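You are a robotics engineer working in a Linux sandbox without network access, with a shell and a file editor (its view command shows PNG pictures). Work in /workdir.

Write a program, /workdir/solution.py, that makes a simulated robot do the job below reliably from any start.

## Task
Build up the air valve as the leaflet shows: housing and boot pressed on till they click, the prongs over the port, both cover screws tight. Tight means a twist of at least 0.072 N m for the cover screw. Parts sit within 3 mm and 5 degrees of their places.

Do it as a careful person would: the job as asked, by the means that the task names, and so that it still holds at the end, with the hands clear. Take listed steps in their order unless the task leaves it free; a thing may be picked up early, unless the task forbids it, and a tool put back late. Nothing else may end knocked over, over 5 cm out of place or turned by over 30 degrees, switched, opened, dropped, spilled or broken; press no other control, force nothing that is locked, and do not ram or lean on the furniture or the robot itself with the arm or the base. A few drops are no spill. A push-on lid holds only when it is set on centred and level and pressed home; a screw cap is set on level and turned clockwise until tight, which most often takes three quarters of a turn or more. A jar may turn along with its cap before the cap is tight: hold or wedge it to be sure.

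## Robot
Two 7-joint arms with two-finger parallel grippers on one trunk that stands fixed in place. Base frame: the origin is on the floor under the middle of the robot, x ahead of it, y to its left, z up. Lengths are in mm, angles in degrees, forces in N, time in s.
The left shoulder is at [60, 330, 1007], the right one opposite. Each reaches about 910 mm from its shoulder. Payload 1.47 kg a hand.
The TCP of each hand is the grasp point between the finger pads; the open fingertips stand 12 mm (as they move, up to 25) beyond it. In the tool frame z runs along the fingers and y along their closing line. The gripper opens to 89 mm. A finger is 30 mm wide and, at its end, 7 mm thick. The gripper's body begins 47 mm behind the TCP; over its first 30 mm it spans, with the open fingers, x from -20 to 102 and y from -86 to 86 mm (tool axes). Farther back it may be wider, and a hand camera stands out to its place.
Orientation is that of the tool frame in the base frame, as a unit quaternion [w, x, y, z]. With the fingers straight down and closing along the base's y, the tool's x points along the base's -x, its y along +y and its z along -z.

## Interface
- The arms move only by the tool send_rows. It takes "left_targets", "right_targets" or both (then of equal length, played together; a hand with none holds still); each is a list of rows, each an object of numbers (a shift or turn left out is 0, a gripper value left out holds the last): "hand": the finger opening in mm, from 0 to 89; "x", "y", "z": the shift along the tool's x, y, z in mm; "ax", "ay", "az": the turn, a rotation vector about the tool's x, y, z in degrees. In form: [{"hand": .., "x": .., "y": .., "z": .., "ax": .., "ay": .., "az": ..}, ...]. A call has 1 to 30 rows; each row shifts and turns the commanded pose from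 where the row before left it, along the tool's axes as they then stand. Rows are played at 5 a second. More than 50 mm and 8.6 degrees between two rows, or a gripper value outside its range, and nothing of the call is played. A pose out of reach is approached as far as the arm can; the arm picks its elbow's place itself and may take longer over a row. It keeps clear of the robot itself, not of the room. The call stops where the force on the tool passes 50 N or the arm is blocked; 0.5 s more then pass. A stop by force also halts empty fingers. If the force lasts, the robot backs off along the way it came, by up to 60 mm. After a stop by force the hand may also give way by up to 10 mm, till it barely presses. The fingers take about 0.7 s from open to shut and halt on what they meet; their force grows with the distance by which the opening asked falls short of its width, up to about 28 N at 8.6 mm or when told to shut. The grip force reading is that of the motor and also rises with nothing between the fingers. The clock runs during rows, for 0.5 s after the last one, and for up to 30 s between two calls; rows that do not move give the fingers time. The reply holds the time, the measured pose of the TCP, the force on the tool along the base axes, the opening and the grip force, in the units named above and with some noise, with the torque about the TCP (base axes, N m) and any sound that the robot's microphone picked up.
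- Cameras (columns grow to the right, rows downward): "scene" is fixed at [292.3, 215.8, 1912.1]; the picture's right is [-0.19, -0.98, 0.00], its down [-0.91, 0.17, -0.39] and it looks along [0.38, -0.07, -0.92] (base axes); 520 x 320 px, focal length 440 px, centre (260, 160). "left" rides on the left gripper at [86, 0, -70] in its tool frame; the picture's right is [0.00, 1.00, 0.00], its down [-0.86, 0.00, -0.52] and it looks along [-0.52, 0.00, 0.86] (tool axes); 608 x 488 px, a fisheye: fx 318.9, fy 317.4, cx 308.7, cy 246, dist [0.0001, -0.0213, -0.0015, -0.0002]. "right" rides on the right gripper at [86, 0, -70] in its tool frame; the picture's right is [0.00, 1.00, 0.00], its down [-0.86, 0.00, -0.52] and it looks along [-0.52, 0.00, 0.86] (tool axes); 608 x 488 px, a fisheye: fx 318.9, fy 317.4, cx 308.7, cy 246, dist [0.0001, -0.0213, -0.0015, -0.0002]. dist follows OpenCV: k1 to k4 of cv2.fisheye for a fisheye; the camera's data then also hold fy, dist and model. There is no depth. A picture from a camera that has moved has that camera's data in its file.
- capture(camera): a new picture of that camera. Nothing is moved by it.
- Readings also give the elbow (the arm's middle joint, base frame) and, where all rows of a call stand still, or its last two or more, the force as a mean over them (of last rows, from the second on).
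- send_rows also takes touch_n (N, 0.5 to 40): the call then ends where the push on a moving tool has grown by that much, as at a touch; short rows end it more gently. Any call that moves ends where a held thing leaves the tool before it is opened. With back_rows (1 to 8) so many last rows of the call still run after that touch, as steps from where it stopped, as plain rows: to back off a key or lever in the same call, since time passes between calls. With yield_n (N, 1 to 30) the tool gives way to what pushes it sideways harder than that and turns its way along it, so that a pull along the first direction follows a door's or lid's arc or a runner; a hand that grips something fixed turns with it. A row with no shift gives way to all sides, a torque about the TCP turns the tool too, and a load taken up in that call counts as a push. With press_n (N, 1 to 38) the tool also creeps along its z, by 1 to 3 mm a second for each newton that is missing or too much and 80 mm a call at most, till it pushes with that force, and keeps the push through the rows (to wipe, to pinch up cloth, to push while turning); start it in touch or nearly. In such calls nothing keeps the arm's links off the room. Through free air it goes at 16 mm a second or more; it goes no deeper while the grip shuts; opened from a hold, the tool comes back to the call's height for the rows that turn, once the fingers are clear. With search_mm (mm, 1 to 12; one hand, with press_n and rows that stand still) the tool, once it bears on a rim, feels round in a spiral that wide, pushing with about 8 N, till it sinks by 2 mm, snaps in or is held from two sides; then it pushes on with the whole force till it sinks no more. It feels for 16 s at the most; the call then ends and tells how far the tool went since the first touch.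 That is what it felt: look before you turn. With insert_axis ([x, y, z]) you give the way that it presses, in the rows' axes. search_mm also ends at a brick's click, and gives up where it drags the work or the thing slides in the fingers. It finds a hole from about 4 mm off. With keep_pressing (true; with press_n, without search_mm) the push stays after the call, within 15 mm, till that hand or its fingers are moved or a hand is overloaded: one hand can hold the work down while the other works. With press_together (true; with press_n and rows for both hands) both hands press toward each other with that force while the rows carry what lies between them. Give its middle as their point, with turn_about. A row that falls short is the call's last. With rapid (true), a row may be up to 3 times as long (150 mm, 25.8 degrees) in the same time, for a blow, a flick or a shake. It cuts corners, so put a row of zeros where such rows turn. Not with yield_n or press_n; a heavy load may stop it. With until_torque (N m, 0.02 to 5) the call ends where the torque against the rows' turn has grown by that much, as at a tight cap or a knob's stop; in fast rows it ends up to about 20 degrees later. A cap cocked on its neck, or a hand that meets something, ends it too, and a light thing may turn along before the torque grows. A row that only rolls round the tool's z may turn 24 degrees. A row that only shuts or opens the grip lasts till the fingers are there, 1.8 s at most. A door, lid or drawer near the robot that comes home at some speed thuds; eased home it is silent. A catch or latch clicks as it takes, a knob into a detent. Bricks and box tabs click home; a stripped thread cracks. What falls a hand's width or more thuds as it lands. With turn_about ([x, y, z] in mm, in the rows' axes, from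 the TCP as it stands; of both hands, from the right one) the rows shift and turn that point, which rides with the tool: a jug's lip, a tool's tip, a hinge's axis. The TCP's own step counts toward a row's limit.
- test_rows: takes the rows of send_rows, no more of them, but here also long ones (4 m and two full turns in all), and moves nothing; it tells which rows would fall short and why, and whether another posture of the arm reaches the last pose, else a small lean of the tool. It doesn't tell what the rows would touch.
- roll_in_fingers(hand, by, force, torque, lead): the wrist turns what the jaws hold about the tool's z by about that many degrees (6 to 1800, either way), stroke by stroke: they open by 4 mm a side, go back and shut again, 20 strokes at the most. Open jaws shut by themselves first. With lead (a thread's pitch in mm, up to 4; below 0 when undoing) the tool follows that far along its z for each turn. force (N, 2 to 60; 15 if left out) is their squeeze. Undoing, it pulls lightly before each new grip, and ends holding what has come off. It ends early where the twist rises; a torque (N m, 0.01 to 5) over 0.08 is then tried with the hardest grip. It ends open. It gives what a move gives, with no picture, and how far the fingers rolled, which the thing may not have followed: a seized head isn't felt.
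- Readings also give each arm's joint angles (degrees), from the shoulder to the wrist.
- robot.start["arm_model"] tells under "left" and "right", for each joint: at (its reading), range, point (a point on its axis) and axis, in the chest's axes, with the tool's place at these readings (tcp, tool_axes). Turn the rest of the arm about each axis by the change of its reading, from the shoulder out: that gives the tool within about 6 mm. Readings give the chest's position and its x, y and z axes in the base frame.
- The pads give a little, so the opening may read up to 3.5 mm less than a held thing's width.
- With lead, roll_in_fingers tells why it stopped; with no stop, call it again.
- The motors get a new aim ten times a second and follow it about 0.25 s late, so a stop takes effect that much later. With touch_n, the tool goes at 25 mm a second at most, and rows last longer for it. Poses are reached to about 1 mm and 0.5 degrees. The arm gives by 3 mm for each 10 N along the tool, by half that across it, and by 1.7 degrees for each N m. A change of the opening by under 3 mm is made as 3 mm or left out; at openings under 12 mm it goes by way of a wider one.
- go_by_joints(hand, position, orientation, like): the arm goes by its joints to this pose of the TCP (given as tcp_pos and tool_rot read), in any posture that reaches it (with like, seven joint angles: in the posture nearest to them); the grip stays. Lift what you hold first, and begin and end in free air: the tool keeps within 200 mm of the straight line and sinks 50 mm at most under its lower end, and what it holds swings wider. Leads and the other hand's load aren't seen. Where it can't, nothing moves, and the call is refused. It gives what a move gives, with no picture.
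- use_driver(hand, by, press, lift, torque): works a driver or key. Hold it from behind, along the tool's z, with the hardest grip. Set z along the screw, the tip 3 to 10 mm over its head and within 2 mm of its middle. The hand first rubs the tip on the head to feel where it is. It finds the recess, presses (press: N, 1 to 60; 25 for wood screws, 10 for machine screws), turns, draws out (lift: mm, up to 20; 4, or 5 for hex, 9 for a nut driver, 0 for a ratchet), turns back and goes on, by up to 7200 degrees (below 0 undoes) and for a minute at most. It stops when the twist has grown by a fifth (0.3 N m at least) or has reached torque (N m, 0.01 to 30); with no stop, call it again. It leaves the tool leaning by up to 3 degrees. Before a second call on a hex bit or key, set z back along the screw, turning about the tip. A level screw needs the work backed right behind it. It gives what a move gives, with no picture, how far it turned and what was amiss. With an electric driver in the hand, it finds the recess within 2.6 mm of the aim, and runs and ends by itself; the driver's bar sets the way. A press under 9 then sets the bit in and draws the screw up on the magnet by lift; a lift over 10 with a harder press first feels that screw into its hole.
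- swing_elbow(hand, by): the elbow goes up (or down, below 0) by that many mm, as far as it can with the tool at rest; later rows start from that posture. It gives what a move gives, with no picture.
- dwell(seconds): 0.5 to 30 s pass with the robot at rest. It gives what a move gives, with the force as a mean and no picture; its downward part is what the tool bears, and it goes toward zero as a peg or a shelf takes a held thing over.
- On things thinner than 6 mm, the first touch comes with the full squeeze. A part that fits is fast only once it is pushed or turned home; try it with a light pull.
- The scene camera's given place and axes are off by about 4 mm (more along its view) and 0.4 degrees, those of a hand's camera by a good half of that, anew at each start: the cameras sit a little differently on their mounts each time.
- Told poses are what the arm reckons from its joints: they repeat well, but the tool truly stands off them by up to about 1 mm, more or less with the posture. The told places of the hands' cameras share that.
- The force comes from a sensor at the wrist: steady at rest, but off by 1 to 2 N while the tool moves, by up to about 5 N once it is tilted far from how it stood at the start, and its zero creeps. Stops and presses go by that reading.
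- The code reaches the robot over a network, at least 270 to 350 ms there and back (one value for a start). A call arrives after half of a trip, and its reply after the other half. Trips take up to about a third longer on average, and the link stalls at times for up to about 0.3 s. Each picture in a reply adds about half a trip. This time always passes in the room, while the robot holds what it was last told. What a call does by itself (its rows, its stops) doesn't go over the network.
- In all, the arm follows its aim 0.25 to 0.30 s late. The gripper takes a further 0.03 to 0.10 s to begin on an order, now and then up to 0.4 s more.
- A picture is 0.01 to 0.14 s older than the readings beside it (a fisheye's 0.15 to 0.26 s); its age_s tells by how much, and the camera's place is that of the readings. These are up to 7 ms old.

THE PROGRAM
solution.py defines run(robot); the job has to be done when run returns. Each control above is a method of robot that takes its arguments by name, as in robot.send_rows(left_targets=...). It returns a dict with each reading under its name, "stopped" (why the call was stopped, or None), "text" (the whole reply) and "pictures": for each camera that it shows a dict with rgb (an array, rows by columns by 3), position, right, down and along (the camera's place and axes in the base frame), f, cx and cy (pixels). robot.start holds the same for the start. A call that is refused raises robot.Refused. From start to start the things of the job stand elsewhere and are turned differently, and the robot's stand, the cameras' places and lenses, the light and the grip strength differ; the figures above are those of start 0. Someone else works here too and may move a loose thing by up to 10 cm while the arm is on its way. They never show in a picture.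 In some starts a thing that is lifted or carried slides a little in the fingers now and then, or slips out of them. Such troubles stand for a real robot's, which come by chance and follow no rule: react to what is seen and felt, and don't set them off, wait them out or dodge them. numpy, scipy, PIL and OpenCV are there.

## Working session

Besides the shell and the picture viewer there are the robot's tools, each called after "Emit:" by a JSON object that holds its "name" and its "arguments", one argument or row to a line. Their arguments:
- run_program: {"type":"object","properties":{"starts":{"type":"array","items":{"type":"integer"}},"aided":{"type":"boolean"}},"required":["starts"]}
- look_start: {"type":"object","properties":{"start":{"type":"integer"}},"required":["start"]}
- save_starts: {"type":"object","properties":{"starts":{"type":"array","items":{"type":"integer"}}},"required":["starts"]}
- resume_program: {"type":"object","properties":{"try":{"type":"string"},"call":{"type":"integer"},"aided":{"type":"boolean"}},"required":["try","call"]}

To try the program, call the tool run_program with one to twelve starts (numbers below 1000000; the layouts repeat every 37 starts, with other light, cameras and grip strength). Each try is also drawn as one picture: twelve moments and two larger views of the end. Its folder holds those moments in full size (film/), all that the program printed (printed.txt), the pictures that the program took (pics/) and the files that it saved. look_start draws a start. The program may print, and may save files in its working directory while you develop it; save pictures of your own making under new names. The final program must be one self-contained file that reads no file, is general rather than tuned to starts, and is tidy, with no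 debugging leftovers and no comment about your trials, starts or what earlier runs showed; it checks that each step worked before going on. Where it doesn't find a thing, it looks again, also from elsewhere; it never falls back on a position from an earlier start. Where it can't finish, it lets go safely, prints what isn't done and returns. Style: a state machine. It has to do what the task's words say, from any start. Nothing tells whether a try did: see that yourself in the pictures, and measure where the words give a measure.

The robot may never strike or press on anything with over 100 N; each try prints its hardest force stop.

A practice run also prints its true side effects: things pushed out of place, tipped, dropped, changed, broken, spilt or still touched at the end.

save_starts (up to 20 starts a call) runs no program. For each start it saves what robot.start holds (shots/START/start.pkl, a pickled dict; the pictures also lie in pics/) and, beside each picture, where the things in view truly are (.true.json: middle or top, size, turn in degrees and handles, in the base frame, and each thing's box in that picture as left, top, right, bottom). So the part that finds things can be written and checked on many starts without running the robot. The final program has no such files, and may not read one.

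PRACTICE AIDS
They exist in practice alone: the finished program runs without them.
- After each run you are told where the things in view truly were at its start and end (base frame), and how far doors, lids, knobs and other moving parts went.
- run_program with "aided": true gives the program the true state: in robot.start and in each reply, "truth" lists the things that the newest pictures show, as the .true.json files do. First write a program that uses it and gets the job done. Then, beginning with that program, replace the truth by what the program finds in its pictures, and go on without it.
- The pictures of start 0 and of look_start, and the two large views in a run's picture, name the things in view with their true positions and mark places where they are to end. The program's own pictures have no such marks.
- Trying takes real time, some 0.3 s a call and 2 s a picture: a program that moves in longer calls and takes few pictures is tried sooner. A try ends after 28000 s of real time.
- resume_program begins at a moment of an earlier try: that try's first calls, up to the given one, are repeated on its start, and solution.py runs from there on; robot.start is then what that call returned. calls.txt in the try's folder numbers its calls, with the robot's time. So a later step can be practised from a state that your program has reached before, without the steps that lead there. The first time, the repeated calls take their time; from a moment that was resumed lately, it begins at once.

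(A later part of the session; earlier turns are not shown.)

```bash
cd /workdir; cat src/c_vision.py
```

```text
# -------------------------------------------------------------------------------------- vision

TIP_GAPS, TIP_LENGTHS = [0, 12, 30, 50, 70, 89], [25.1, 25.8, 25.6, 23.5, 19.5, 12.8]


def tip_length(gap):
    """How far the fingertips stand beyond the TCP."""
    return float(np.interp(gap, TIP_GAPS, TIP_LENGTHS))


def gripper_boxes(gap):
    """The gripper as boxes (x0, x1, y0, y1, z0, z1) of the tool frame."""
    tip, y = tip_length(gap), gap / 2
    finger = [(-16, 16, y, y + 6.5, tip - 41, tip), (-9, 9, y, y + 12, tip - 41, tip - 9),
              (-17, 17, y - 2, y + 24, tip - 56, tip - 40), (-19, 19, 0, y + 42, -80, tip - 56)]
    other = [(x0, x1, -y1, -y0, z0, z1) for x0, x1, y0, y1, z0, z1 in finger]
    return np.array(finger + other + [(-38, 38, -48, 48, -200, -48)], float)


def box_points(box, step, edges_only=False):
    points = lattice(*(span(low, high, step) for low, high in box.reshape(3, 2)))
    return points[((points == box[::2]) | (points == box[1::2])).sum(1) > edges_only]


class Gripper:
    """The gripper as a thing that can hide others."""

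    def __init__(self, gap):
        self.boxes = gripper_boxes(gap)

    def hides(self, points, eye):
        low, high = ((self.boxes[:, None, k::2] - points) / (eye - points + 1e-9) for k in (0, 1))
        enter, leave = np.minimum(low, high).max(-1), np.maximum(low, high).min(-1)
        return ((enter < leave) & (leave > 0) & (enter < 1)).any(0)


class View:
    """A picture of a hand camera."""

    def __init__(self, picture, arm):
        self.arm, self.tool, self.gap = arm, arm.tool, arm.gap
        axes = np.column_stack([picture[name] for name in ("right", "down", "along")])
        self.told = pose(picture["position"], Rotation.from_matrix(axes).as_matrix())
        self.focal = np.array([picture["f"], picture["fy"]])
        self.middle = np.array([picture["cx"], picture["cy"]])
        self.lens = [*picture["dist"][::-1], 1.0]
        self.rgb = picture["rgb"]
        self.image = cv2.GaussianBlur(picture["rgb"].astype(np.float32), (0, 0), 0.6)
        self.slopes = [cv2.Scharr(self.image, -1, dx, 1 - dx, scale=1 / 32) for dx in (1, 0)]
        self.open = np.zeros(self.image.shape[:2], np.uint8)
        cv2.circle(self.open, np.round(self.middle).astype(int).tolist(), 300, 1, -1)
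        self.open[:3] = self.open[-3:] = 0
        self.whole = self.open.copy()
        for box in gripper_boxes(arm.gap):
            points = box_points(box + [-1, 1, -1, 1, 0, 1], 12)
            hull = cv2.convexHull(self.project(apply(self.tool, points[points[:, 2] > -90])))
            cv2.fillConvexPoly(self.open, np.round(hull).astype(np.int32), 0)

    @property
    def camera(self):
        return self.told @ self.arm.mount

    def with_fingers(self):
        """The same view with the fingers not masked out."""
        view = copy.copy(self)
        view.open = self.whole
        return view

    def project(self, points):
        camera = self.camera
        local = (points - camera[:3, 3]) @ camera[:3, :3]
        off_axis = np.hypot(local[..., 0], local[..., 1]) + 1e-9
        theta = np.arctan2(off_axis, local[..., 2])
        scale = self.arm.zoom * theta * np.polyval(self.lens, theta ** 2) / off_axis
        return (self.middle + self.focal * local[..., :2] * scale[..., None]).astype(np.float32)

    def sample(self, image, pixels, method=cv2.INTER_LINEAR):
        return cv2.remap(image, pixels.astype(np.float32), None, method)

    def shows(self, pixels):
        column, row = np.moveaxis(np.round(pixels).astype(int), -1, 0)
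        rows, columns = self.open.shape
        return self.open[np.clip(row, 0, rows - 1), np.clip(column, 0, columns - 1)] > 0

    def unhidden(self, points, things):
        """Which points can be seen past the gripper and the things, given as (shape, pose)."""
        seen = self.shows(self.project(points))
        for shape, place in things:
            back = inverse(place)
            seen[seen] = ~shape.hides(apply(back, points[seen]), apply(back, self.camera[:3, 3]))
        return seen


class Edges:
    """The visible edges of a shape in a view, each with the image edges found across it."""

    def __init__(self, view, shape, place, others, reach):
        self.view = view
        eye = view.camera[:3, 3]
        points, tangents = shape.outline(apply(inverse(place), eye))
        tangents = tangents @ place[:3, :3].T
        world = apply(place, points)
        seen = (view.unhidden(world, [(shape, place), *others])
                & (abs(np.sum(unit(world - eye) * tangents, 1)) < 0.95))
        self.points, world = points[seen], world[seen]
        self.pixels = view.project(world)
        along = unit(view.project(world + 0.3 * tangents[seen]) - self.pixels)
        self.across = along[:, ::-1] * [1, -1]
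        self.gain = np.column_stack([self.offset(world + step) for step in np.eye(3)])
        self.found = self.strength = np.zeros((0, 1))
        if not seen.any():
            return
        steps = np.arange(-reach - 0.5, reach + 0.6, 0.5)
        strip = self.pixels[:, None] + steps[:, None] * self.across[:, None]
        dx, dy = (sum(view.sample(slope, strip + side * along[:, None], cv2.INTER_CUBIC)
                      for side in (-0.8, 0.8)) for slope in view.slopes)
        slope, skew = (np.linalg.norm(dx * d[:, None, :1] + dy * d[:, None, 1:], axis=2)
                       for d in (self.across, along))
        before, peak, after = slope[:, :-2], slope[:, 1:-1], slope[:, 2:]
        is_peak = (peak >= before) & (peak > after) & view.shows(strip[:, 1:-1])
        bend = np.maximum(2 * peak - before - after, 1e-6)
        self.found = steps[1:-1] + 0.25 * (after - before) / bend * is_peak
        light = view.sample(view.image, strip).mean(2)[:, 1:-1] + 20
        contrast = np.maximum(peak - 1.5 * skew[:, 1:-1], 0) / light
        self.strength = is_peak * contrast ** 2 / (contrast ** 2 + 0.12 ** 2)

    def offset(self, world):
        return np.sum((self.view.project(world) - self.pixels) * self.across, 1)

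    def match(self, place, blur):
        """How far each edge is from its match in the image, in pixels, and how sure that is."""
        miss = self.found - self.offset(apply(place, self.points))[:, None]
        weight = self.strength * np.exp(-0.5 * (miss / blur) ** 2)
        total = weight.sum(1)
        return (weight * miss).sum(1) / (total + 1e-9), total / (total + 0.15), weight.max(1)

    def jacobian(self, place, about):
        arms = apply(place, self.points) - about
        return np.hstack([self.gain, np.radians(np.cross(arms, self.gain))])


def moved(place, step, about):
    return shifted(turned(place, step[3:], about), step[:3])


BLURS = (6.0, 4.0, 2.6, 1.7, 1.1, 0.8)
EDGE_NOISE = 2.0        # pixels; generous, since the errors of neighbouring points go together


def fit(shape, guess, views, doubt, others=(), blurs=BLURS[2:], frame=None):
    """Moves the guess till its edges match.

    `doubt` is how far off the guess may be along and about the axes of `frame`. Returns the pose
    and, for every visible edge point, how well the pictures bear it out (0 to 1).
    """
    frame = pose(apply(guess, shape.centre)) if frame is None else frame
    axes, pivot = np.kron(np.eye(2), frame[:3, :3]), apply(inverse(guess), frame[:3, 3])
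    place, total, stiffness = guess, np.zeros(6), axes / np.square(doubt) @ axes.T
    for blur in blurs:
        edges = [Edges(view, shape, place, others, np.ceil(2.2 * blur)) for view in views]
        for _ in range(4):
            about = apply(place, pivot)
            miss, weight, _ = map(np.concatenate, zip(*(e.match(place, blur) for e in edges)))
            rows = np.vstack([e.jacobian(place, about) for e in edges])
            weighted = rows.T * weight / max(EDGE_NOISE, 1.5 * blur) ** 2
            step = np.linalg.solve(weighted @ rows + stiffness, weighted @ miss - stiffness @ total)
            place, total = moved(place, step, about), total + step
    return place, np.concatenate([e.match(place, 1.0)[2] for e in edges])


def borne_out(support):
    return support.sum() / (len(support) + 10)


def pose_in_hand(shape, hold, view, others):
    """A held part's pose in the tool's frame: as it was grasped, unless it has slid or swung."""
    skin = apply(hold, shape.skin)
    pads = gripper_boxes(view.gap)[0]
    beyond = np.maximum(np.maximum(pads[::2] - skin, skin - pads[1::2]), 0)
    distance = np.linalg.norm(beyond, axis=1)
    contact = apply(view.tool, skin[distance < distance.min() + 1].mean(0) * [1, 0, 1])
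    place, closing = view.tool @ hold, view.tool[:3, 1]
    upward = unit(UP - closing * closing[2])
    frame = pose(contact, np.column_stack([np.cross(closing, upward), closing, upward]))
    best, support = fit(shape, place, [view], (0.4, 0.3, 0.3, 0.4, 0.5, 0.4), others, BLURS[3:],
                        frame)
    score = 1.15 * borne_out(support) + 0.02
    for slide, swung in itertools.product((0, 4, 9), (0, -12, 12, -25, 25)):
        guess = shifted(turned(place, swung * closing, contact), -slide * upward)
        found, support = fit(shape, guess, [view], (0.5, 0.4, 3, 1, 7, 1), others, frame=frame)
        if borne_out(support) * (1 - 0.003 * abs(swung) - 0.005 * slide) > score:
            best, score = found, borne_out(support)
    return inverse(view.tool) @ best


def calibrate(shape, place, views):
    """Finds the thing's pose and the true mounts of the cameras together."""
    arms = list({view.arm: None for view in views})
    doubt = np.array([5, 5, 0.5, 0.3, 0.3, 5] + [2, 2, 2, 0.3, 0.3, 0.3, 0.005] * len(arms))
    total = np.zeros(len(doubt))
    for blur in BLURS + BLURS[-1:]:
        edges = [Edges(view, shape, place, (), np.ceil(2.2 * blur)) for view in views]
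        for _ in range(4):
            about = apply(place, shape.centre)
            normal, pull = np.diag(doubt ** -2.0), -total / doubt ** 2
            for e in edges:
                camera, first = e.view.camera, 6 + 7 * arms.index(e.view.arm)
                rows = np.zeros((len(e.points), len(doubt)))
                rows[:, :6] = e.jacobian(place, about)
                rows[:, first:first + 6] = -(e.jacobian(place, camera[:3, 3])
                                             @ np.kron(np.eye(2), camera[:3, :3]))
                rows[:, first + 6] = np.sum((e.pixels - e.view.middle) * e.across, 1)
                miss, weight, _ = e.match(place, blur)
                weighted = rows.T * weight / max(EDGE_NOISE, 1.5 * blur) ** 2
                normal, pull = normal + weighted @ rows, pull + weighted @ miss
            step = np.linalg.solve(normal, pull)
            place, total = moved(place, step[:6], about), total + step
            for arm, change in zip(arms, step[6:].reshape(-1, 7)):
                arm.mount = arm.mount @ pose(change[:3], turn(change[3:6]))
                arm.zoom *= 1 + change[6]
    return place, np.concatenate([e.match(place, 1.0)[2] for e in edges])
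```

```bash
cd /workdir; cat src/d_arm.py src/e_bench.py
```

```text
# ------------------------------------------------------------------------------------ the arms

FINGERS_DOWN = np.diag([1.0, -1.0, -1.0])       # the camera is on the side away from the robot
UPPER_ARM, FOREARM, FOREARM_BEND, ARM_LENGTH = 297.7, 351.1, 12.75, 646.0
WRIST_BACK, WRIST_SIDE = 246.7, 76.0
ELBOW_UP = [0, -10, 0, 100, 0, 100, 0]
OPEN = 89.0


def dot(a, b):
    return np.sum(a * b, -1, keepdims=True)


def angles(a, b):
    return np.degrees(np.arccos(np.clip(dot(a, b)[..., 0], -1, 1)))


def tool_rotation(direction, twist):
    """Fingers along `direction`, rolled by `twist` from the posture with the camera outward."""
    return swing(-UP, direction) @ turn(twist * UP) @ FINGERS_DOWN


def twist_of(tools):
    across, along = tools[..., :3, 0], tools[..., :3, 2]
    level = across + across[..., 2:] * (along - UP) / (1.0001 - along[..., 2:])
    return np.degrees(np.arctan2(level[..., 1], level[..., 0]))


def blend(a, b, share):
    """A tool pose between two others, on a way that keeps the last joint off its stop."""
    lean_a, lean_b = turn_of(swing(-UP, a[:3, 2])), turn_of(swing(-UP, b[:3, 2]))
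    direction = turn(lean_a + share * (lean_b - lean_a)) @ -UP
    twist = twist_of(a) + share * (twist_of(b) - twist_of(a))
    return pose(a[:3, 3] + share * (b[:3, 3] - a[:3, 3]), tool_rotation(direction, twist))


def path(start, goal, step):
    count = max(np.linalg.norm(goal[:3, 3] - start[:3, 3]) / step,
                (abs(twist_of(goal) - twist_of(start)) + angle(start[:3, 2], goal[:3, 2])) / 8)
    count = max(1, int(np.ceil(count)))
    return [blend(start, goal, (i + 1) / count) for i in range(count - 1)] + [goal]


class Arm:
    """One arm with its gripper and camera. `tool` is the measured pose, `aim` the commanded one."""

    def __init__(self, robot, name):
        self.robot, self.name = robot, name
        self.side = 1 if name == "left" else -1
        self.shoulder = (np.array(robot.start["chest position"])
                         + robot.start["arm_model"][name]["point"][1])
        self.home = pose([350, 480 * self.side, 1080], FINGERS_DOWN)
        self.mount, self.zoom = np.eye(4), 1.0      # corrections of the camera's told data
        self.read(robot.start)
        self.aim = self.tool

    def read(self, reply):
        w, x, y, z = reply[f"{self.name}_tool_rot"]
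        self.tool = pose(reply[f"{self.name}_tcp_pos"],
                         Rotation.from_quat([x, y, z, w]).as_matrix())
        self.gap = reply[f"{self.name}_finger_gap"]
        self.force = np.array(reply[f"{self.name}_ft_force"])
        self.reply = reply

    def outward(self, point):
        return unit((point - self.shoulder) * [1, 1, 0])

    def posture(self, tools):
        """For tool poses: how much farther the arm could stretch, and its three wrist angles."""
        along, back = tools[..., :3, 2], tools[..., :3, 3] - WRIST_BACK * tools[..., :3, 2]
        side = -self.outward(back)
        for _ in range(4):
            wrist = back + WRIST_SIDE * side
            stretch = np.linalg.norm(wrist - self.shoulder, axis=-1, keepdims=True)
            cosine = (stretch ** 2 + FOREARM ** 2 - UPPER_ARM ** 2) / (2 * stretch * FOREARM)
            pitch = (np.arcsin((wrist - self.shoulder)[..., 2:] / stretch)
                     - np.arccos(np.clip(cosine, -1, 1)) - np.radians(FOREARM_BEND))
            forearm = np.cos(pitch) * self.outward(wrist) + np.sin(pitch) * UP
            side = -unit(forearm - dot(forearm, along) * along)
        below = np.sin(pitch) * self.outward(wrist) - np.cos(pitch) * UP
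        return (ARM_LENGTH - stretch[..., 0],
                angles(unit(along - dot(along, forearm) * forearm), below),
                angles(forearm, along), angles(tools[..., :3, 0], -side))

    def effort(self, tools):
        """How awkward tool poses are for this arm; infinite where it cannot take them."""
        slack, roll, bend, spin = self.posture(tools)
        outward = self.outward(tools[..., :3, 3])
        twist = twist_of(tools) - np.degrees(np.arctan2(outward[..., 1], outward[..., 0]))
        possible = ((slack > 1) & (roll < 130) & (bend > 18) & (bend < 150) & (spin < 158)
                    & (abs(twist) < 162) & (abs(twist_of(tools)) < 175) & (tools[..., 2, 2] < 0.1))
        effort = ((spin / 130) ** 2 + (roll / 110) ** 2 + np.clip(1 - slack / 12, 0, 1)
                  + np.clip(2 - bend / 18, 0, 1) + (angles(tools[..., :3, 2], -UP) / 50) ** 2)
        return np.where(possible, effort, np.inf)

    def leaned(self, tool, slack=0.0):
        """The pose, leaned outward about the fingertips as far as the arm's length asks."""
        tips = apply(tool, [0, 0, 25])
        axis = np.cross(self.outward(tips), UP)
        for lean in range(70):
            candidate = turned(tool, lean * axis, tips)
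            if self.posture(candidate)[0] >= slack:
                return candidate
        raise Trouble("a place is out of reach")

    def way(self, goals, step):
        """The poses on the way from the present aim through the goals."""
        return [self.leaned(p, -2.0) for start, goal in zip([self.aim, *goals], goals)
                for p in path(start, goal, step)]

    def play(self, poses, gap=None, **options):
        """Runs through the poses; returns why the arm stopped early, or None."""
        rows, ends, last = [], [], self.aim
        for goal in poses:
            change = inverse(last) @ goal
            count = int(max(np.linalg.norm(change[:3, 3]) / 49,
                            np.linalg.norm(turn_of(change)) / 8.5)) + 1
            for left in range(count, 0, -1):
                change = inverse(last) @ goal
                shift, rotation = change[:3, 3] / left, turn_of(change) / left
                rows.append(dict(zip(("x", "y", "z", "ax", "ay", "az"),
                                     map(float, (*shift, *rotation)))))
                last = last @ pose(shift, turn(rotation))
                ends.append(last)
        if gap is not None:
            rows[0]["hand"] = float(np.clip(gap, 0, OPEN))
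        for first in range(0, len(rows), 30):
            reply = self.robot.send_rows(**{f"{self.name}_targets": rows[first:first + 30]},
                                         **options)
            self.read(reply)
            self.aim = ends[first:first + 30][-1]
            drift = inverse(self.aim) @ self.tool
            if reply["stopped"] or "press_n" in options or np.linalg.norm(drift[:3, 3]) > 3:
                self.aim = self.tool
            elif len(rows) > 1:
                self.aim = self.aim @ pose(0.25 * drift[:3, 3], turn(0.25 * turn_of(drift)))
            if reply["stopped"]:
                return reply["stopped"]
        return None

    def move(self, *goals, step=40.0, gap=None):
        """Moves through free air."""
        poses = self.way(goals, step)
        stopped = self.play(poses, gap)
        if stopped:
            raise Trouble(f"the {self.name} hand was stopped: {stopped}")
        if np.linalg.norm(self.tool[:3, 3] - poses[-1][:3, 3]) > 6:
            raise Trouble(f"the {self.name} hand fell short")

    def steady(self, goal, tolerance=0.35):
        """Comes down on the goal again till the hand stands exactly over it."""
        for _ in range(4):
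            if np.linalg.norm((goal - self.tool)[:2, 3]) < tolerance:
                return
            self.move(raised(goal, 4), goal)

    def feel(self, goal, force=2.5, step=4.0):
        """Moves slowly towards the goal; tells whether something was touched on the way."""
        return bool(self.play(path(self.aim, goal, step), touch_n=force))

    def grip(self, gap):
        self.play([self.aim], gap)
        return self.gap

    def roll(self, by, step=8.0, **options):
        """Turns the hand about its own axis; returns why it stopped early, or None."""
        return self.play([self.aim @ pose(rotation=turn(share * UP))
                          for share in span(0, by, step)[1:]], **options)

    def room_to_roll(self):
        """How far the last joint lets the hand turn: forwards, and (negative) backwards."""
        return self.reply[f"{self.name} joints allow a turn about the tool's z of"]

    def unwind(self):
        """Brings the last joint to the middle of its range."""
        self.roll(sum(self.room_to_roll()) / 2)

    def roll_screw(self, by, torque):
        """Turns a screw between the pads, stroke by stroke; returns why it stopped, or None."""
        self.read(self.robot.roll_in_fingers(hand=self.name, by=by, lead=0.5, torque=torque))
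        self.aim = self.tool
        return self.reply["stopped"]

    def rise(self, by, step=20.0):
        """Goes straight up, keeping its orientation as long as the arm's length allows."""
        stopped = self.play([self.leaned(raised(self.aim, height), -2.0)
                             for height in span(0, by, step)[1:]])
        if stopped:
            raise Trouble(f"the {self.name} hand was stopped: {stopped}")

    def press(self, force):
        """Pushes straight down; tells whether a click was heard."""
        self.play([self.aim] * 8, press_n=force, insert_axis=(-self.aim[2, :3]).tolist())
        return any(sound in self.reply["text"] for sound in ("snap", "click"))

    def park(self):
        """Puts the hand aside, with the elbow up and the last joint in the middle of its range."""
        x, y, z, w = Rotation.from_matrix(self.home[:3, :3]).as_quat()
        try:
            self.read(self.robot.go_by_joints(hand=self.name, position=self.home[:3, 3].tolist(),
                                              orientation=[w, x, y, z], like=ELBOW_UP))
        except self.robot.Refused:
            return False
        self.aim = self.tool
        return True

    def look(self):
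        self.play([self.aim])
        return View(self.robot.capture(camera=self.name)["pictures"][self.name], self)

# ----------------------------------------------------------------------------------- the bench

BENCH = (-186, 180, -520, 520)      # where loose things are looked for, in the board's frame
LEAFLET_FOOT, LEAFLET_SLOPE = 175, 2.0


def disc(radius):
    return cv2.getStructuringElement(cv2.MORPH_ELLIPSE, (2 * radius + 1,) * 2)


class Relief:
    """A height map in cells of 1 mm: the table, the leaflet behind it, and things on it."""

    def __init__(self, board, clouds):
        self.board, self.origin = board, np.round(board[:2, 3]) - [400, 700]
        self.z = np.full((800, 1400), TABLE_TOP, np.float32)
        for cloud in clouds:
            np.maximum.at(self.z, self.cells(cloud), cloud[:, 2].astype(np.float32))
        self.z = cv2.morphologyEx(self.z, cv2.MORPH_CLOSE, np.ones((3, 3), np.uint8))
        self.behind = np.arange(-400.0, 400.0, dtype=np.float32)[:, None] - LEAFLET_FOOT
        self.padded = {0: self.z}

    def cells(self, points):
        return tuple(np.clip(points[..., i] - self.origin[i] + 0.5, 0, size - 1).astype(int)
                     for i, size in enumerate(self.z.shape))

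    def height(self, points, margin=0):
        """The greatest height within the margin of each point; with a negative one, the least."""
        if margin not in self.padded:
            leaflet = TABLE_TOP + np.minimum(LEAFLET_SLOPE * (self.behind + 2 * margin), 270)
            spread = cv2.dilate if margin > 0 else cv2.erode
            self.padded[margin] = np.maximum(spread(self.z, disc(abs(margin))), leaflet)
        return self.padded[margin][self.cells(points)]

    def clearance(self, places, points, margin):
        """How far the points, carried to each of the poses, stay above everything."""
        world = points @ places[..., :3, :3].swapaxes(-1, -2) + places[..., None, :3, 3]
        return (world[..., 2] - self.height(world, margin)).min(-1)

    def hides(self, points, eye):
        rays = points[:, None] + unit(eye - points)[:, None] * np.r_[2:30:2, 30:170:5][:, None]
        return (self.height(rays) > rays[..., 2] + 1.5).any(1)

    def free_spots(self, radius, count):
        """Level places of the bench with the most room round them, near the robot if possible."""
        level = np.zeros(self.z.shape, np.uint8)
        spots = apply(self.board, lattice(np.arange(BENCH[0] - 30, 70), np.arange(-400, 400), [0]))
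        level[self.cells(spots)] = 1
        level[cv2.morphologyEx(self.z, cv2.MORPH_GRADIENT, disc(1)) > 1.5] = 0
        spots = apply(self.board, lattice(span(BENCH[0] + 32, 40, 6), span(-330, 330, 6), [0]))
        room = cv2.distanceTransform(level, cv2.DIST_L2, 5)[self.cells(spots)]
        spots[:, 2] = self.height(spots)
        worth = (np.minimum(room, radius + 25) - 0.1 * (self.height(spots, 60) - TABLE_TOP)
                 - 0.04 * np.hypot(np.maximum(abs(spots[:, 0] - 520) - 40, 0), 0.4 * spots[:, 1]))
        worth[(room < radius) | (spots[:, 2] > BOARD_TOP + 1.5)] = -np.inf
        chosen = []
        while len(chosen) < count and np.isfinite(worth.max()):
            chosen.append(spots[worth.argmax()])
            worth[np.linalg.norm(spots - chosen[-1], axis=1) < 90] = -np.inf
        return chosen
```

```bash
cd /workdir; cat src/g_plan.py
```

```text
# ------------------------------------------------------------------------------------ planning

CAMERA_PLACE = np.array([86.0, 0.0, -70.0])
CAMERA_BOX, WRIST_BOX = (0, 108, -25, 25, -110, -45), (-50, 50, -50, 50, -290, -170)
ABOVE_LOOSE_THINGS = 835.0


@functools.cache
def hand_points(gap):
    """Points close together on the fingers, and far apart on the rest of the hand."""
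    boxes = gripper_boxes(gap)
    return (np.vstack([box_points(box, 2.5, edges_only=True) for box in boxes[[0, 1, 4, 5]]]),
            np.vstack([box_points(np.array(box), 15)
                       for box in (*boxes[[2, 3, 6, 7, 8]], CAMERA_BOX, WRIST_BOX)]))


def crowding(relief, tools, gaps, sink):
    """How tight it is for the hand at these poses; infinite where it runs into something."""
    cost = np.zeros(len(tools))
    for kind, margin, penalty in ((0, 1, np.inf), (1, 6, np.inf), (0, 3, 1.5), (0, 6, 0.5),
                                  (1, 16, 1.5)):
        points = np.vstack([hand_points(round(gap))[kind] for gap in gaps])
        left = np.flatnonzero(np.isfinite(cost))
        cost[left[relief.clearance(tools[left], points, margin) < 2 * kind - sink]] += penalty
    return cost


def cheapest(relief, tools, costs, gaps, sink):
    """The index and the whole cost of the best of the tool poses."""
    best, order = (None, np.inf), np.argsort(costs)
    for first in range(0, len(order), 16):
        batch = order[first:first + 16]
        batch = batch[costs[batch] < best[1]]
        if not len(batch):
            break
        total = costs[batch] + crowding(relief, tools[batch], gaps, sink)
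        if total.min() < best[1]:
            best = (batch[total.argmin()], total.min())
    return best


def lifted(tools, by):
    tools = tools.copy()
    tools[..., 2, 3] += by
    return tools


def turns_from(tools, other):
    """By how many degrees each of the poses is turned against the other."""
    trace = np.sum(tools[:, :3, :3] * other[:3, :3], (1, 2))
    return np.degrees(np.arccos(np.clip((trace - 1) / 2, -1, 1)))


def flipped(shape):
    return pose(shape.height * UP, turn([180, 0, 0]))


def spun(place, step):
    return np.array([place @ pose(rotation=turn(spin * UP)) for spin in range(0, 360, step)])


def grasps(shape, sites):
    """Every way of holding a shape: the site, the tool's pose in the shape's frame, a cost."""
    for rank, site in enumerate(sites):
        tip = tip_length(site.width)
        if site.endwise:
            for along, side in itertools.product((0, -12, 12), (1, -1)):
                axes = np.array([[0, 0, 1], [side, 0, 0], [0, side, 0]])
                yield site, pose(shape.centre - axes @ [along, 0, tip - site.low], axes), rank
            continue
        directions = site.bearings or ([0] if shape.round else range(0, 360, 15))
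        for (order, lean), direction, side in itertools.product(enumerate(site.leans), directions,
                                                                (1, -1)):
            if side < 0 and not lean:
                continue
            out = heading(direction)
            across = np.cross(UP, out)
            axes = turn(-side * lean * across) @ np.column_stack([out, -across, -UP])
            lead = np.interp(lean, [0, 10, 45], [-13, -6, 0])
            corner = np.append(site.offset, site.low + 3) + side * lead * out
            tool = pose(corner - axes @ [-13 * side, 0, tip - 3], axes)
            yield (site, flipped(shape) @ tool if site.flipped else tool,
                   rank + 0.2 * order + 0.3 * (side < 0))


@dataclass
class Plan:
    """How a part gets from where it lies to its seat, or to a better place to take it from."""
    arm: Arm
    site: Site
    pick: np.ndarray            # the tool's pose at the grasp
    opening: float
    hold: np.ndarray            # the part's pose in the tool's frame
    cost: float
    goal: np.ndarray = None     # the part's pose when it is let go
    final: bool = False

    @property
    def target(self):
        return self.goal @ inverse(self.hold)

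    @property
    def holding(self):
        """Whether the opening of the closed fingers is that of the part."""
        return max(self.site.width - 4.5, self.site.ask + 0.5) < self.arm.gap < self.site.width + 3


class Planner:
    """Chooses arm, grasp and goal for a part, against a relief of everything else."""

    def __init__(self, part, seat, relief, arms):
        self.part, self.seat, self.relief, self.arms = part, seat, relief, arms

    def picks(self, place):
        """The possible ways to take the part from a place, best first."""
        part, plans = self.part, []
        starts = spun(place, 10) if part.shape.round else place[None]
        if part.reversible:
            starts = np.vstack([starts, starts @ flipped(part.shape)])
        for (site, grasp, cost), arm in itertools.product(grasps(part.shape, part.sites),
                                                          self.arms):
            tools = starts @ grasp
            costs = np.maximum(arm.effort(tools), arm.effort(lifted(tools, 15)))
            for failed in part.shunned:
                costs += 3 * np.clip(1 - turns_from(tools, failed) / 50, 0, 1)
            for room, penalty in ((5, 0), (2.6, 2)):
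                opening = max(site.width + 2 * room, 14)
                index, total = cheapest(self.relief, tools, costs, (site.width, opening), 1.0)
                if index is not None:
                    plans.append(Plan(arm, site, tools[index], opening, inverse(grasp),
                                      cost + total + penalty))
        return sorted(plans, key=lambda plan: plan.cost)

    def toward(self, plan, goals, rise, sink, costs=0.0):
        """The plan, completed with the best of the goals; None if the hand can take none."""
        tools = goals @ inverse(plan.hold)
        costs = costs + np.maximum(plan.arm.effort(tools), plan.arm.effort(lifted(tools, rise)))
        index, cost = cheapest(self.relief, tools, costs, (plan.site.width + 2,), sink)
        return None if index is None else replace(plan, goal=goals[index], cost=plan.cost + cost)

    def to_seat(self, plan, near=None):
        """The plan, completed with the seat; with `near`, the tool stays close to that pose."""
        goals = spun(self.seat, 5) if self.part.shape.round else self.seat[None]
        costs = 0.0 if near is None else turns_from(goals @ inverse(plan.hold), near) / 10
        plan = self.toward(plan, goals, self.part.lead_in, self.part.leeway - 0.5, costs)
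        return plan and replace(plan, final=True)

    def direct(self, picks):
        best = None
        for pick in picks:
            if best and pick.cost > best.cost:
                break
            plan = pick.site.fitting and self.to_seat(pick)
            if plan and (not best or plan.cost < best.cost):
                best = plan
        return best

    def rests(self):
        """Places to put the part down: its pose when let go, its pose at rest, and a cost."""
        shape, found = self.part.shape, []
        for rank, spot in enumerate(self.relief.free_spots(min(shape.radius, 36) + 3, 5)):
            for tilt, final_tilt in self.part.rests.items():
                yaws = [0] if shape.round else range(-165, 181, 15)
                finals = stances(shape, [final_tilt], yaws, 30)
                for i, stance in enumerate(stances(shape, [tilt], yaws, 30)):
                    place, final = shifted(stance, spot), shifted(finals[i % len(finals)], spot)
                    cost = (0.5 * rank + abs(tilt - final_tilt) / 8 + final_tilt / 30
                            + (0 if shape.round else abs(bearing(place[:3, 0])) / 45))
                    if self.relief.clearance(place, shape.skin, 5) > -1:
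                        found.append((place, final, cost))
        return sorted(found, key=lambda rest: rest[2])

    def put_down(self, picks, onward=True):
        """A plan that puts the part down; with `onward`, so that it is nearer to being fitted."""
        options = []
        for place, final, cost in self.rests():
            goals = spun(place, 10) if self.part.shape.round else place[None]
            best = None
            for pick in picks:
                if best and pick.cost > best.cost:
                    break
                plan = self.toward(pick, goals, 15, 1.0)
                if plan and (not best or plan.cost < best.cost):
                    best = plan
            if best:
                options.append((best.cost + cost, best, final))
            if len(options) >= 40:
                break
        options.sort(key=lambda option: option[0])
        for _, plan, final in options:
            if not onward or self.direct(self.picks(final)):
                return plan
        better = [plan for _, plan, final in options
                  if tilt_of(final) < tilt_of(self.part.place) - 30]
        return better[0] if better else None

    def plan(self, dearest=11.0):
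        """A plan straight to the seat or, where that is awkward, one by way of a free spot."""
        picks = self.picks(self.part.place)
        direct = self.direct(picks)
        if direct and direct.cost < dearest:
            return direct
        relay = self.put_down(picks)
        return relay if relay and (not direct or relay.cost < direct.cost - 4) else direct

    def press(self):
        """The arm and the tool's pose with which the fingertips bear on the part at its seat."""
        seats = spun(self.seat, 10) if self.part.shape.round else self.seat[None]
        options = [(cost + effort, arm, tool)
                   for _, grasp, cost in grasps(self.part.shape, [self.part.press])
                   for arm in self.arms
                   for tool, effort in zip(seats @ grasp, arm.effort(lifted(seats @ grasp, 8)))]
        return min(options, key=lambda option: option[0])[1:]


def lookouts(arm, relief, points, count):
    """Tool poses from which the arm's camera sees the points well, from different sides."""
    centre = points.mean(0)
    outward, tools, costs = arm.outward(centre), [], []
    for distance, lean, twist in itertools.product((75, 105, 135, 175), (0, 10, 20, 30, 40),
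                                                   range(-120, 121, 20)):
        along = turn(lean * np.cross(outward, UP)) @ -UP
        tools.append(pose(centre - distance * along,
                          tool_rotation(along, bearing(outward) + twist)))
        costs.append(distance / 40)
    tools = np.array(tools)
    costs = costs + arm.effort(tools)
    fingers, rest = hand_points(round(OPEN))
    costs[relief.clearance(tools, np.vstack([fingers[::3], rest]), 16) < 12] = np.inf
    eyes = tools[:, :3, :3] @ CAMERA_PLACE + tools[:, :3, 3]
    for i in np.flatnonzero(np.isfinite(costs)):
        costs[i] += 6 * relief.hides(points, eyes[i]).mean()
    sights, chosen = unit(eyes - centre), []
    while len(chosen) < count and np.isfinite(costs.min()):
        best = costs.argmin()
        chosen.append(tools[best])
        costs += 4 * np.clip(1 - angles(sights, sights[best]) / 42, 0, 1)
        costs += abs(twist_of(tools) - twist_of(tools[best])) / 200
    return chosen


def route(arm, relief, goal, gap, load):
    """Poses that lead the hand, with the points of its load, to the goal over all obstacles."""
    points = np.vstack([load, *(group[::2] for opening in {round(arm.gap), round(gap)}
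                                for group in hand_points(opening))])
    ends = np.array([arm.aim, goal])
    needed = min(14, relief.clearance(ends, points, 10).min() - 0.5)
    lowest = ends[:, 2, 3].min()
    if np.linalg.norm((goal - arm.aim)[:2, 3]) > 50:
        lowest = max(lowest, ABOVE_LOOSE_THINGS - (ends[:, 2, :3] @ points.T).min())
    for height in np.arange(lowest, lowest + 350, 25):
        stops = [arm.leaned(raised(end, height - end[2, 3]), 1.0)
                 for end in ends if end[2, 3] < height] + [goal]
        if relief.clearance(np.array(arm.way(stops, 14)), points, 10).min() >= needed:
            return stops
    raise Trouble("no free way was found")
```

```bash
cd /workdir; cat src/h_job.py
```

```text
# ------------------------------------------------------------------------------------- the job

SEARCH_ORDER = ("screwdriver", "piston housing", "top cover", "valve piston", "fibre gasket",
                "piston spring", "inlet spring", "thrust ring", "inlet poppet", "rubber buffer",
                "dust boot", "plunger", "cover screw")
GUIDES = {"piston spring": ["piston housing"], "valve piston": ["piston housing"],
          "rubber buffer": ["valve piston"], "thrust ring": ["valve piston"],
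          "top cover": ["piston housing"], "cover screw": ["piston housing", "top cover"],
          "plunger": ["top cover"], "dust boot": ["top cover"]}      # what each part goes into
COVER_TOP = 8.4


class Scene:
    """What is known of the bench."""

    def __init__(self, valve):
        self.valve = pose(valve[:3, 3], turn(bearing(valve[:3, 0]) * UP))
        self.board = self.valve @ inverse(FLANGE_ON_BOARD)
        self.board[2, 3] = BOARD_TOP
        self.parts = parts_in_order()
        self.things = [*self.parts, screwdriver()]
        self.cloth = np.zeros((0, 3))

    def named(self, name):
        return next(part for part in self.parts if part.name == name)

    def assembly(self):
        """The valve as far as it is built, as (shape, pose)."""
        return [(BODY, self.valve)] + [(p.shape, p.place) for p in self.parts if p.fitted]

    def fixed(self):
        return [apply(place, shape.skin) for shape, place in [(BOARD, self.board), *self.assembly()]]

    def loose(self, but=None):
        return [thing for thing in self.things
                if thing.place is not None and not thing.fitted and thing is not but]

    def relief(self, but=None):
        return Relief(self.board, [*self.fixed(), self.cloth, *(t.cloud for t in self.loose(but))])

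    def finder(self, part, views, leave_out=()):
        fixed = self.fixed()
        return Finder(part, views, Relief(self.board, fixed),
                      fixed[1:] + [t.cloud for t in self.loose(part) if t not in leave_out])

    def rivals(self, part):
        """The parts that could be taken for this one."""
        return [other for other in self.parts
                if not other.fitted and other.shape is not part.shape
                and set(other.colours) & set(part.colours)
                and 0.45 < other.shape.radius / part.shape.radius < 2.2]

    def seat(self, part):
        """The part's pose in the finished valve, lined up with the parts that it goes into."""
        seat = self.valve @ pose(part.seat)
        guides = [self.named(name) for name in GUIDES.get(part.name, ())]
        if guides:
            tops = [apply(g.place, [*part.seat[:2], g.shape.height]) for g in guides]
            seat[:2, 3] = np.mean(tops, 0)[:2]
            if not guides[0].shape.round:
                seat[:3, :3] = turn(bearing(guides[0].place[:3, 0]) * UP)
        return seat

    def search(self, views):
        """Finds all loose things roughly, the most distinct ones first."""
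        xs, ys = (self.board[i, 3] + np.arange(*BENCH[2 * i:2 * i + 2], 2.5) for i in (0, 1))
        for thing in self.loose():
            thing.place = None
        for thing in sorted(self.things, key=lambda thing: SEARCH_ORDER.index(thing.name)):
            if not thing.fitted:
                thing.place = self.finder(thing, views).search(xs, ys).place
        blue = mosaic(views, [view.colours["blue"] for view in views], xs, ys, TABLE_TOP + 20)
        blue = cv2.morphologyEx(np.uint8(blue > 0.5), cv2.MORPH_OPEN, disc(4))
        cloth = lattice(xs, ys, [TABLE_TOP + 50])[blue.ravel() > 0]
        self.cloth = cloth[np.linalg.norm((cloth - self.valve[:3, 3])[:, :2], axis=1) > 200]


def overview(eye):
    """The tool's pose with its camera at the eye, looking about straight down."""
    rotation = tool_rotation(turn([0, -18, 0]) @ -UP, 0)
    return pose(eye - rotation @ CAMERA_PLACE, rotation)


class State(Enum):
    ORIENT = auto()
    SURVEY = auto()
    LOCATE = auto()
    PICK = auto()
    PUT_DOWN = auto()
    AIM = auto()
    SEAT = auto()
    PRESS = auto()
    VERIFY = auto()
    TIGHTEN = auto()
    RECOVER = auto()
    FINISH = auto()
    DONE = auto()


class Job:
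    """The state machine: each state is a method that returns the next state."""

    MOST_SETBACKS = 12          # for one part
    TIGHT = 0.08                # N m at the wrist; a little more than the screws need
    OFFSETS = [np.zeros(3)] + [radius * heading(start + step)
                               for radius, start in ((0.8, 0), (1.5, 30), (2.3, 0))
                               for step in (0, 180, 60, 240, 120, 300)]

    def __init__(self, robot):
        self.robot = robot
        self.arms = [Arm(robot, "left"), Arm(robot, "right")]
        self.arm = self.arms[0]     # the one at work; the other stays aside
        self.scene = None
        self.views = []             # the last close looks at the part in turn
        self.plan = None            # only while a part is held
        self.tight = []
        self.orientings = self.surveys = 0

    def run(self):
        state = State.ORIENT
        while state is not State.DONE:
            try:
                state = getattr(self, state.name.lower())()
            except (Trouble, self.robot.Refused) as trouble:
                print(f"{state.name}: {trouble}")
                state = State.RECOVER

    @property
    def part(self):
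        """The part whose turn it is; the screws keep it till they are tight."""
        parts = self.scene.parts
        slack = [part for part in parts if part.shape is SCREW and part not in self.tight]
        waiting = [part for part in parts if not part.fitted]
        if slack and all(screw.fitted for screw in slack):
            return slack[0]
        return waiting[0] if waiting else None

    def next_state(self):
        if self.scene is None:
            return State.ORIENT if self.orientings < 4 else State.FINISH
        if self.part is None or self.part.setbacks > self.MOST_SETBACKS:
            return State.FINISH
        if self.part.fitted:
            return State.TIGHTEN
        return State.SURVEY if self.part.place is None else State.LOCATE

    def planner(self):
        return Planner(self.part, self.scene.seat(self.part), self.scene.relief(self.part),
                       self.arms)

    def nearest_arm(self, point):
        return min(self.arms, key=lambda arm: np.linalg.norm(arm.shoulder - point)
                   - 40 * (arm is self.arm))

    def travel(self, arm, goal, gap=None):
        """Takes the arm, with what it holds, to the goal; the other one goes aside first."""
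        relief = self.scene.relief(self.part if self.plan else None)
        load = apply(self.plan.hold, self.part.shape.skin[::3]) if self.plan else np.zeros((0, 3))
        if arm is not self.arm:
            self.arm.move(*route(self.arm, relief, self.arm.home, self.arm.gap, load))
            self.arm = arm
        arm.move(*route(arm, relief, goal, gap or arm.gap, load), gap=gap)

    def inspect(self, arm, cloud, count=2):
        """Close views of the top of a cloud of points."""
        top = cloud[cloud[:, 2] >= np.percentile(cloud[:, 2], 50)]
        views = []
        for tool in lookouts(arm, self.scene.relief(), top[::1 + len(top) // 60], count):
            self.travel(arm, tool, OPEN)
            views.append(classify(arm.look(), self.scene.board))
        if not views:
            raise Trouble("there is no place to look from")
        return views

    def check_hold(self):
        """Makes sure that the part is in the fingers, and sees how it sits there."""
        plan, view = self.plan, self.arm.look()
        if not plan.holding:
            raise Trouble(f"the {self.part.name} is not in the fingers")
        self.plan = replace(plan, hold=pose_in_hand(self.part.shape, plan.hold, view, ()))

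    def let_go(self):
        """Opens the fingers as far as there is room and lifts them clear of the part."""
        arm, part, relief = self.arm, self.part, self.scene.relief(self.part)
        width = max(self.plan.site.width, arm.gap)
        roomy = [gap for gap in (width + 9, width + 6)
                 if relief.clearance(arm.tool, hand_points(round(gap))[0], 1) > -1]
        part.place, self.plan = arm.tool @ self.plan.hold, None
        arm.grip(max(*roomy, width + 4, 14))
        arm.rise(10, step=5)
        arm.rise(max(5, part.cloud[:, 2].max() + 12 - self.lowest_finger(arm.aim)))

    def lowest_finger(self, tool):
        return apply(tool, hand_points(round(self.arm.gap))[0])[:, 2].min()

    def orient(self):
        """Finds the board and the valve body, and calibrates the cameras on the body's flange."""
        self.orientings += 1
        for arm in [arm for arm in self.arms if not arm.park()]:
            arm.park()
        views = []
        for arm in self.arms:
            arm.mount, arm.zoom = np.eye(4), 1.0
            arm.move(overview([630 - 30 * self.orientings, 180 * arm.side, 1180]), gap=OPEN)
            views.append(classify(arm.look(), pose([620, 30, BOARD_TOP])))
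            arm.move(arm.home)
        board = fit(BOARD, find_board(views), views, (8, 8, 0.3, 0.05, 0.05, 2))[0]
        flange, views = pose([*board[:2, 3], BOARD_TOP], board) @ FLANGE_ON_BOARD, []
        for arm in self.arms:
            outward = arm.outward(flange[:3, 3])
            for distance, lean, twist in ((70, 0, -90), (70, 0, 0), (70, 0, 90), (80, 25, 0)):
                along = turn(lean * np.cross(outward, UP)) @ -UP
                arm.move(arm.leaned(pose(flange[:3, 3] - distance * along,
                                         tool_rotation(along, bearing(outward) + twist)), 3))
                views.append(arm.look())
            arm.move(raised(arm.aim, 60), arm.home)
        flange, support = calibrate(FLANGE, flange, views)
        if borne_out(support) < 0.3:
            raise Trouble("the valve body was not found")
        self.scene = Scene(flange)
        return State.SURVEY

    def survey(self):
        """Looks over the whole bench, each time from somewhat other places."""
        shift, views = 30 * min(self.surveys, 1) * heading(140 * self.surveys), []
        self.surveys += 1
        for arm in sorted(self.arms, key=lambda arm: arm is not self.arm):
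            for x, y in ((-90, 60), (90, 100), (90, 300), (-90, 300)):
                eye = apply(self.scene.board, [x, y * arm.side, 315]) + shift
                self.travel(arm, arm.leaned(overview(eye), 3), OPEN)
                views.append(classify(arm.look(), self.scene.board))
        self.scene.search(views)
        if self.part.place is None:
            self.part.ruled_out.clear()
            self.part.setbacks += 2
            raise Trouble(f"the {self.part.name} was not seen")
        return State.LOCATE

    def locate(self):
        """Looks closely at the part; if it is not where it was, looks round that place."""
        scene, part = self.scene, self.part
        spot = apply(part.place, part.shape.centre)
        self.views = self.inspect(self.nearest_arm(spot), part.cloud, 2 + (part.setbacks > 1))
        finder = scene.finder(part, self.views)
        sighting = finder.examine(spot, 4)
        mistaken = any(scene.finder(rival, self.views, [part]).examine(spot).merit
                       > sighting.merit + 0.3 for rival in scene.rivals(part))
        if sighting.convincing and not mistaken:
            part.place = sighting.place
            return State.PICK
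        if mistaken or part.setbacks % 2:
            part.ruled_out.append(spot)
        sighting = finder.search(*(middle + np.arange(-125, 125, 2.5) for middle in spot[:2]))
        part.place = sighting.place if sighting.convincing and not mistaken else None
        part.setbacks += 1
        print(f"The {part.name} is not where it was.")
        return self.next_state()

    def pick(self):
        """Takes the part, after a last look from just above it."""
        part, plan = self.part, self.planner().plan()
        if not plan:
            raise Trouble(f"no way was found to take the {part.name}")
        arm, closing = plan.arm, plan.pick[:3, 1]
        back = unit(UP - closing * closing[2])
        depth = part.cloud[:, 2].max() - apply(plan.pick, hand_points(round(plan.opening))[0])[:, 2].min()
        self.travel(arm, arm.leaned(shifted(plan.pick, (depth + 16) * back), -1), plan.opening)
        view = classify(arm.look(), self.scene.board)
        doubt = (2, 2, 0.1, 0.5, 0.5, 2)
        if self.scene.finder(part, [view]).refine(part.place, doubt).sharpness < 0.45:
            part.shunned.append(plan.pick)
            part.setbacks += 1
            print(f"The {part.name} is no longer seen under the hand.")
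            return self.next_state()
        views = [v for v in self.views if v.arm is arm] + [view]
        place = self.scene.finder(part, views).refine(part.place, doubt).place
        grasp, part.place = place @ inverse(part.place) @ plan.pick, place

        part.shunned.append(plan.pick)
        arm.move(shifted(grasp, (depth + 5) * back))
        arm.steady(arm.aim, 0.6)
        if arm.feel(grasp, 3):
            if np.linalg.norm((grasp - arm.tool)[:3, 3]) > 2.5:
                raise Trouble(f"the fingers met something on the way to the {part.name}")
            arm.rise(0.7)
        error = inverse(arm.tool) @ grasp
        error = pose(error[:3, 3] * [1, 0, 1], turn(turn_of(error) * [0, 1, 0]))
        arm.grip(plan.site.ask)
        if not plan.holding:
            arm.grip(plan.opening)
            raise Trouble(f"the fingers did not close well on the {part.name}")
        self.plan = replace(plan, pick=arm.tool, hold=error @ plan.hold)
        arm.rise(8, step=4)
        arm.rise(22)
        self.check_hold()
        part.shunned.pop()
        return State.AIM if plan.final else State.PUT_DOWN

    def put_down(self):
        """Sets the part on a free spot, or back where it was, to take it anew."""
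        plan = self.plan
        if plan.final:
            plan = (self.planner().put_down([plan], onward=False)
                    or replace(plan, goal=plan.pick @ plan.hold))
        self.plan = replace(plan, final=False)
        self.travel(self.arm, self.arm.leaned(raised(plan.target, 14), -1))
        self.check_hold()
        if not self.arm.feel(raised(self.plan.target, -3), step=2):
            print(f"The {self.part.name} was not felt to touch down.")
        self.let_go()
        self.part.setbacks += 1
        return self.next_state()

    def aim(self):
        """Brings the part over its seat, allowing for the way it sits in the fingers."""
        planner, near = self.planner(), self.plan.target
        for _ in range(4):
            plan = planner.to_seat(self.plan, near)
            if not plan:
                break
            self.plan, near = plan, plan.target
            above = raised(plan.target, self.part.lead_in + 4)
            if np.linalg.norm((above - self.arm.aim)[:3, 3]) < 2:
                return State.SEAT
            self.travel(self.arm, self.arm.leaned(above, -1))
            self.check_hold()
        self.part.shunned.append(self.plan.pick)
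        return State.PUT_DOWN

    def seat(self):
        """Lowers the part by touch; where it stops too high, tries a little to each side."""
        arm, part, plan = self.arm, self.part, self.plan
        height = part.lead_in + 1
        for offset in self.OFFSETS:
            target = shifted(plan.target, offset)
            arm.move(raised(target, height))
            arm.steady(raised(target, height))
            arm.feel(raised(target, -2), step=2)
            if not plan.holding:
                raise Trouble(f"the {part.name} left the fingers")
            excess = (arm.tool @ plan.hold - plan.goal)[2, 3]
            if excess < part.leeway:
                self.let_go()
                return State.PRESS if part.press else State.VERIFY
            height = max(min(part.lead_in + 1, excess + 7), excess + 4)
            arm.rise(height - excess)
        raise Trouble(f"the {part.name} would not go in")

    def press(self):
        """Presses the part on with the fingertips till it clicks."""
        part = self.part
        arm, tool = self.planner().press()
        self.travel(arm, arm.leaned(raised(tool, 18), -1), part.press.width)
        arm.move(raised(tool, 9))
        arm.feel(raised(tool, -5), 3, step=2)
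        clicked = any(arm.press(force) for force in (20, 27, 34))
        arm.play([raised(arm.aim, 8), raised(arm.aim, 16)])
        arm.aim = arm.tool
        arm.rise(12)
        if not clicked:
            print(f"No click was heard from the {part.name}.")
        return State.VERIFY

    def verify(self):
        """Looks whether the part sits where it belongs."""
        scene, part = self.scene, self.part
        part.place = seat = scene.seat(part)
        views = self.inspect(self.arm, part.cloud)
        place, support = fit(part.shape, seat, views, (2, 2, 2, 3, 3, 3), scene.assembly())
        if not part.shape.round:
            place, _ = fit(part.shape, seat, views, (2, 2, 1, 0.02, 0.02, 3), scene.assembly())
        part.place, part.fitted = place, True
        return self.next_state()

    def tighten(self):
        """Turns a screw down between the pads and checks its twist with the hardest grip."""
        screw, cover = self.part, self.scene.named("top cover")
        head = np.append(self.scene.seat(screw)[:2, 3], cover.place[2, 3] + COVER_TOP)
        arm = min(self.arms, key=lambda arm: np.linalg.norm(arm.shoulder - head))
        rotation = tool_rotation(-UP, bearing(arm.outward(head)))
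        tool = arm.leaned(pose(head + tip_length(16) * UP, rotation), 0.0)
        self.travel(arm, arm.leaned(raised(tool, 25), -2), 16)
        for _ in range(6):
            self.straddle(tool)
            stopped = arm.roll_screw(900, self.TIGHT - 0.002)
            if stopped and "twist" not in stopped:
                raise Trouble(f"a screw could not be turned: {stopped}")
            arm.grip(16)
            arm.rise(18)
            arm.unwind()
            if stopped and self.holds_twist(tool):
                self.tight.append(screw)
                return self.next_state()
        raise Trouble("a screw does not get tight")

    def straddle(self, tool):
        """Sets the open fingertips round the head of a screw, just above the cover."""
        arm = self.arm
        arm.move(raised(tool, 13))
        arm.steady(raised(tool, 13))
        if not arm.feel(raised(tool, -4), step=2) or arm.tool[2, 3] > tool[2, 3] + 2.5:
            raise Trouble("the fingers did not reach the cover beside a screw")
        arm.rise(1.8)

    def holds_twist(self, tool):
        arm = self.arm
        self.straddle(tool)
        arm.grip(0)
        tight = arm.gap > 5 and "torque" in (arm.roll(40, 2, until_torque=self.TIGHT) or "")
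        if tight:
            arm.roll(30, 2)
        arm.grip(16)
        arm.rise(18)
        return tight

    def recover(self):
        """Gets the hand clear after a trouble; what it still holds is then put down."""
        arm = self.arm
        if self.scene and self.part:
            self.part.setbacks += 1
        if self.plan and not self.plan.holding:
            self.plan = self.part.place = None
        with contextlib.suppress(Trouble, self.robot.Refused):
            if not self.plan:
                arm.grip(max(arm.gap + 4, 16))
            arm.aim = arm.tool
            arm.rise(40)
        if self.plan and self.part.setbacks <= self.MOST_SETBACKS + 2:
            self.plan = replace(self.plan, final=True)
            return State.PUT_DOWN
        return self.next_state()

    def finish(self):
        """Takes the hands clear and tells what, if anything, is not done."""
        with contextlib.suppress(Trouble, self.robot.Refused):
            if self.plan:
                self.arm.feel(raised(self.arm.aim, TABLE_TOP - self.arm.aim[2, 3]))
                self.let_go()
            if self.scene:
                self.travel(self.arm, self.arm.home, OPEN)
        parts = self.scene.parts if self.scene else parts_in_order()
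        undone = [f"fit the {part.name}" for part in parts if not part.fitted]
        undone += [f"tighten a {part.name}" for part in parts
                   if part.shape is SCREW and part not in self.tight]
        print("Not done: " + ", ".join(undone) if undone else "The valve is built up.")
        return State.DONE


def run(robot):
    Job(robot).run()
```

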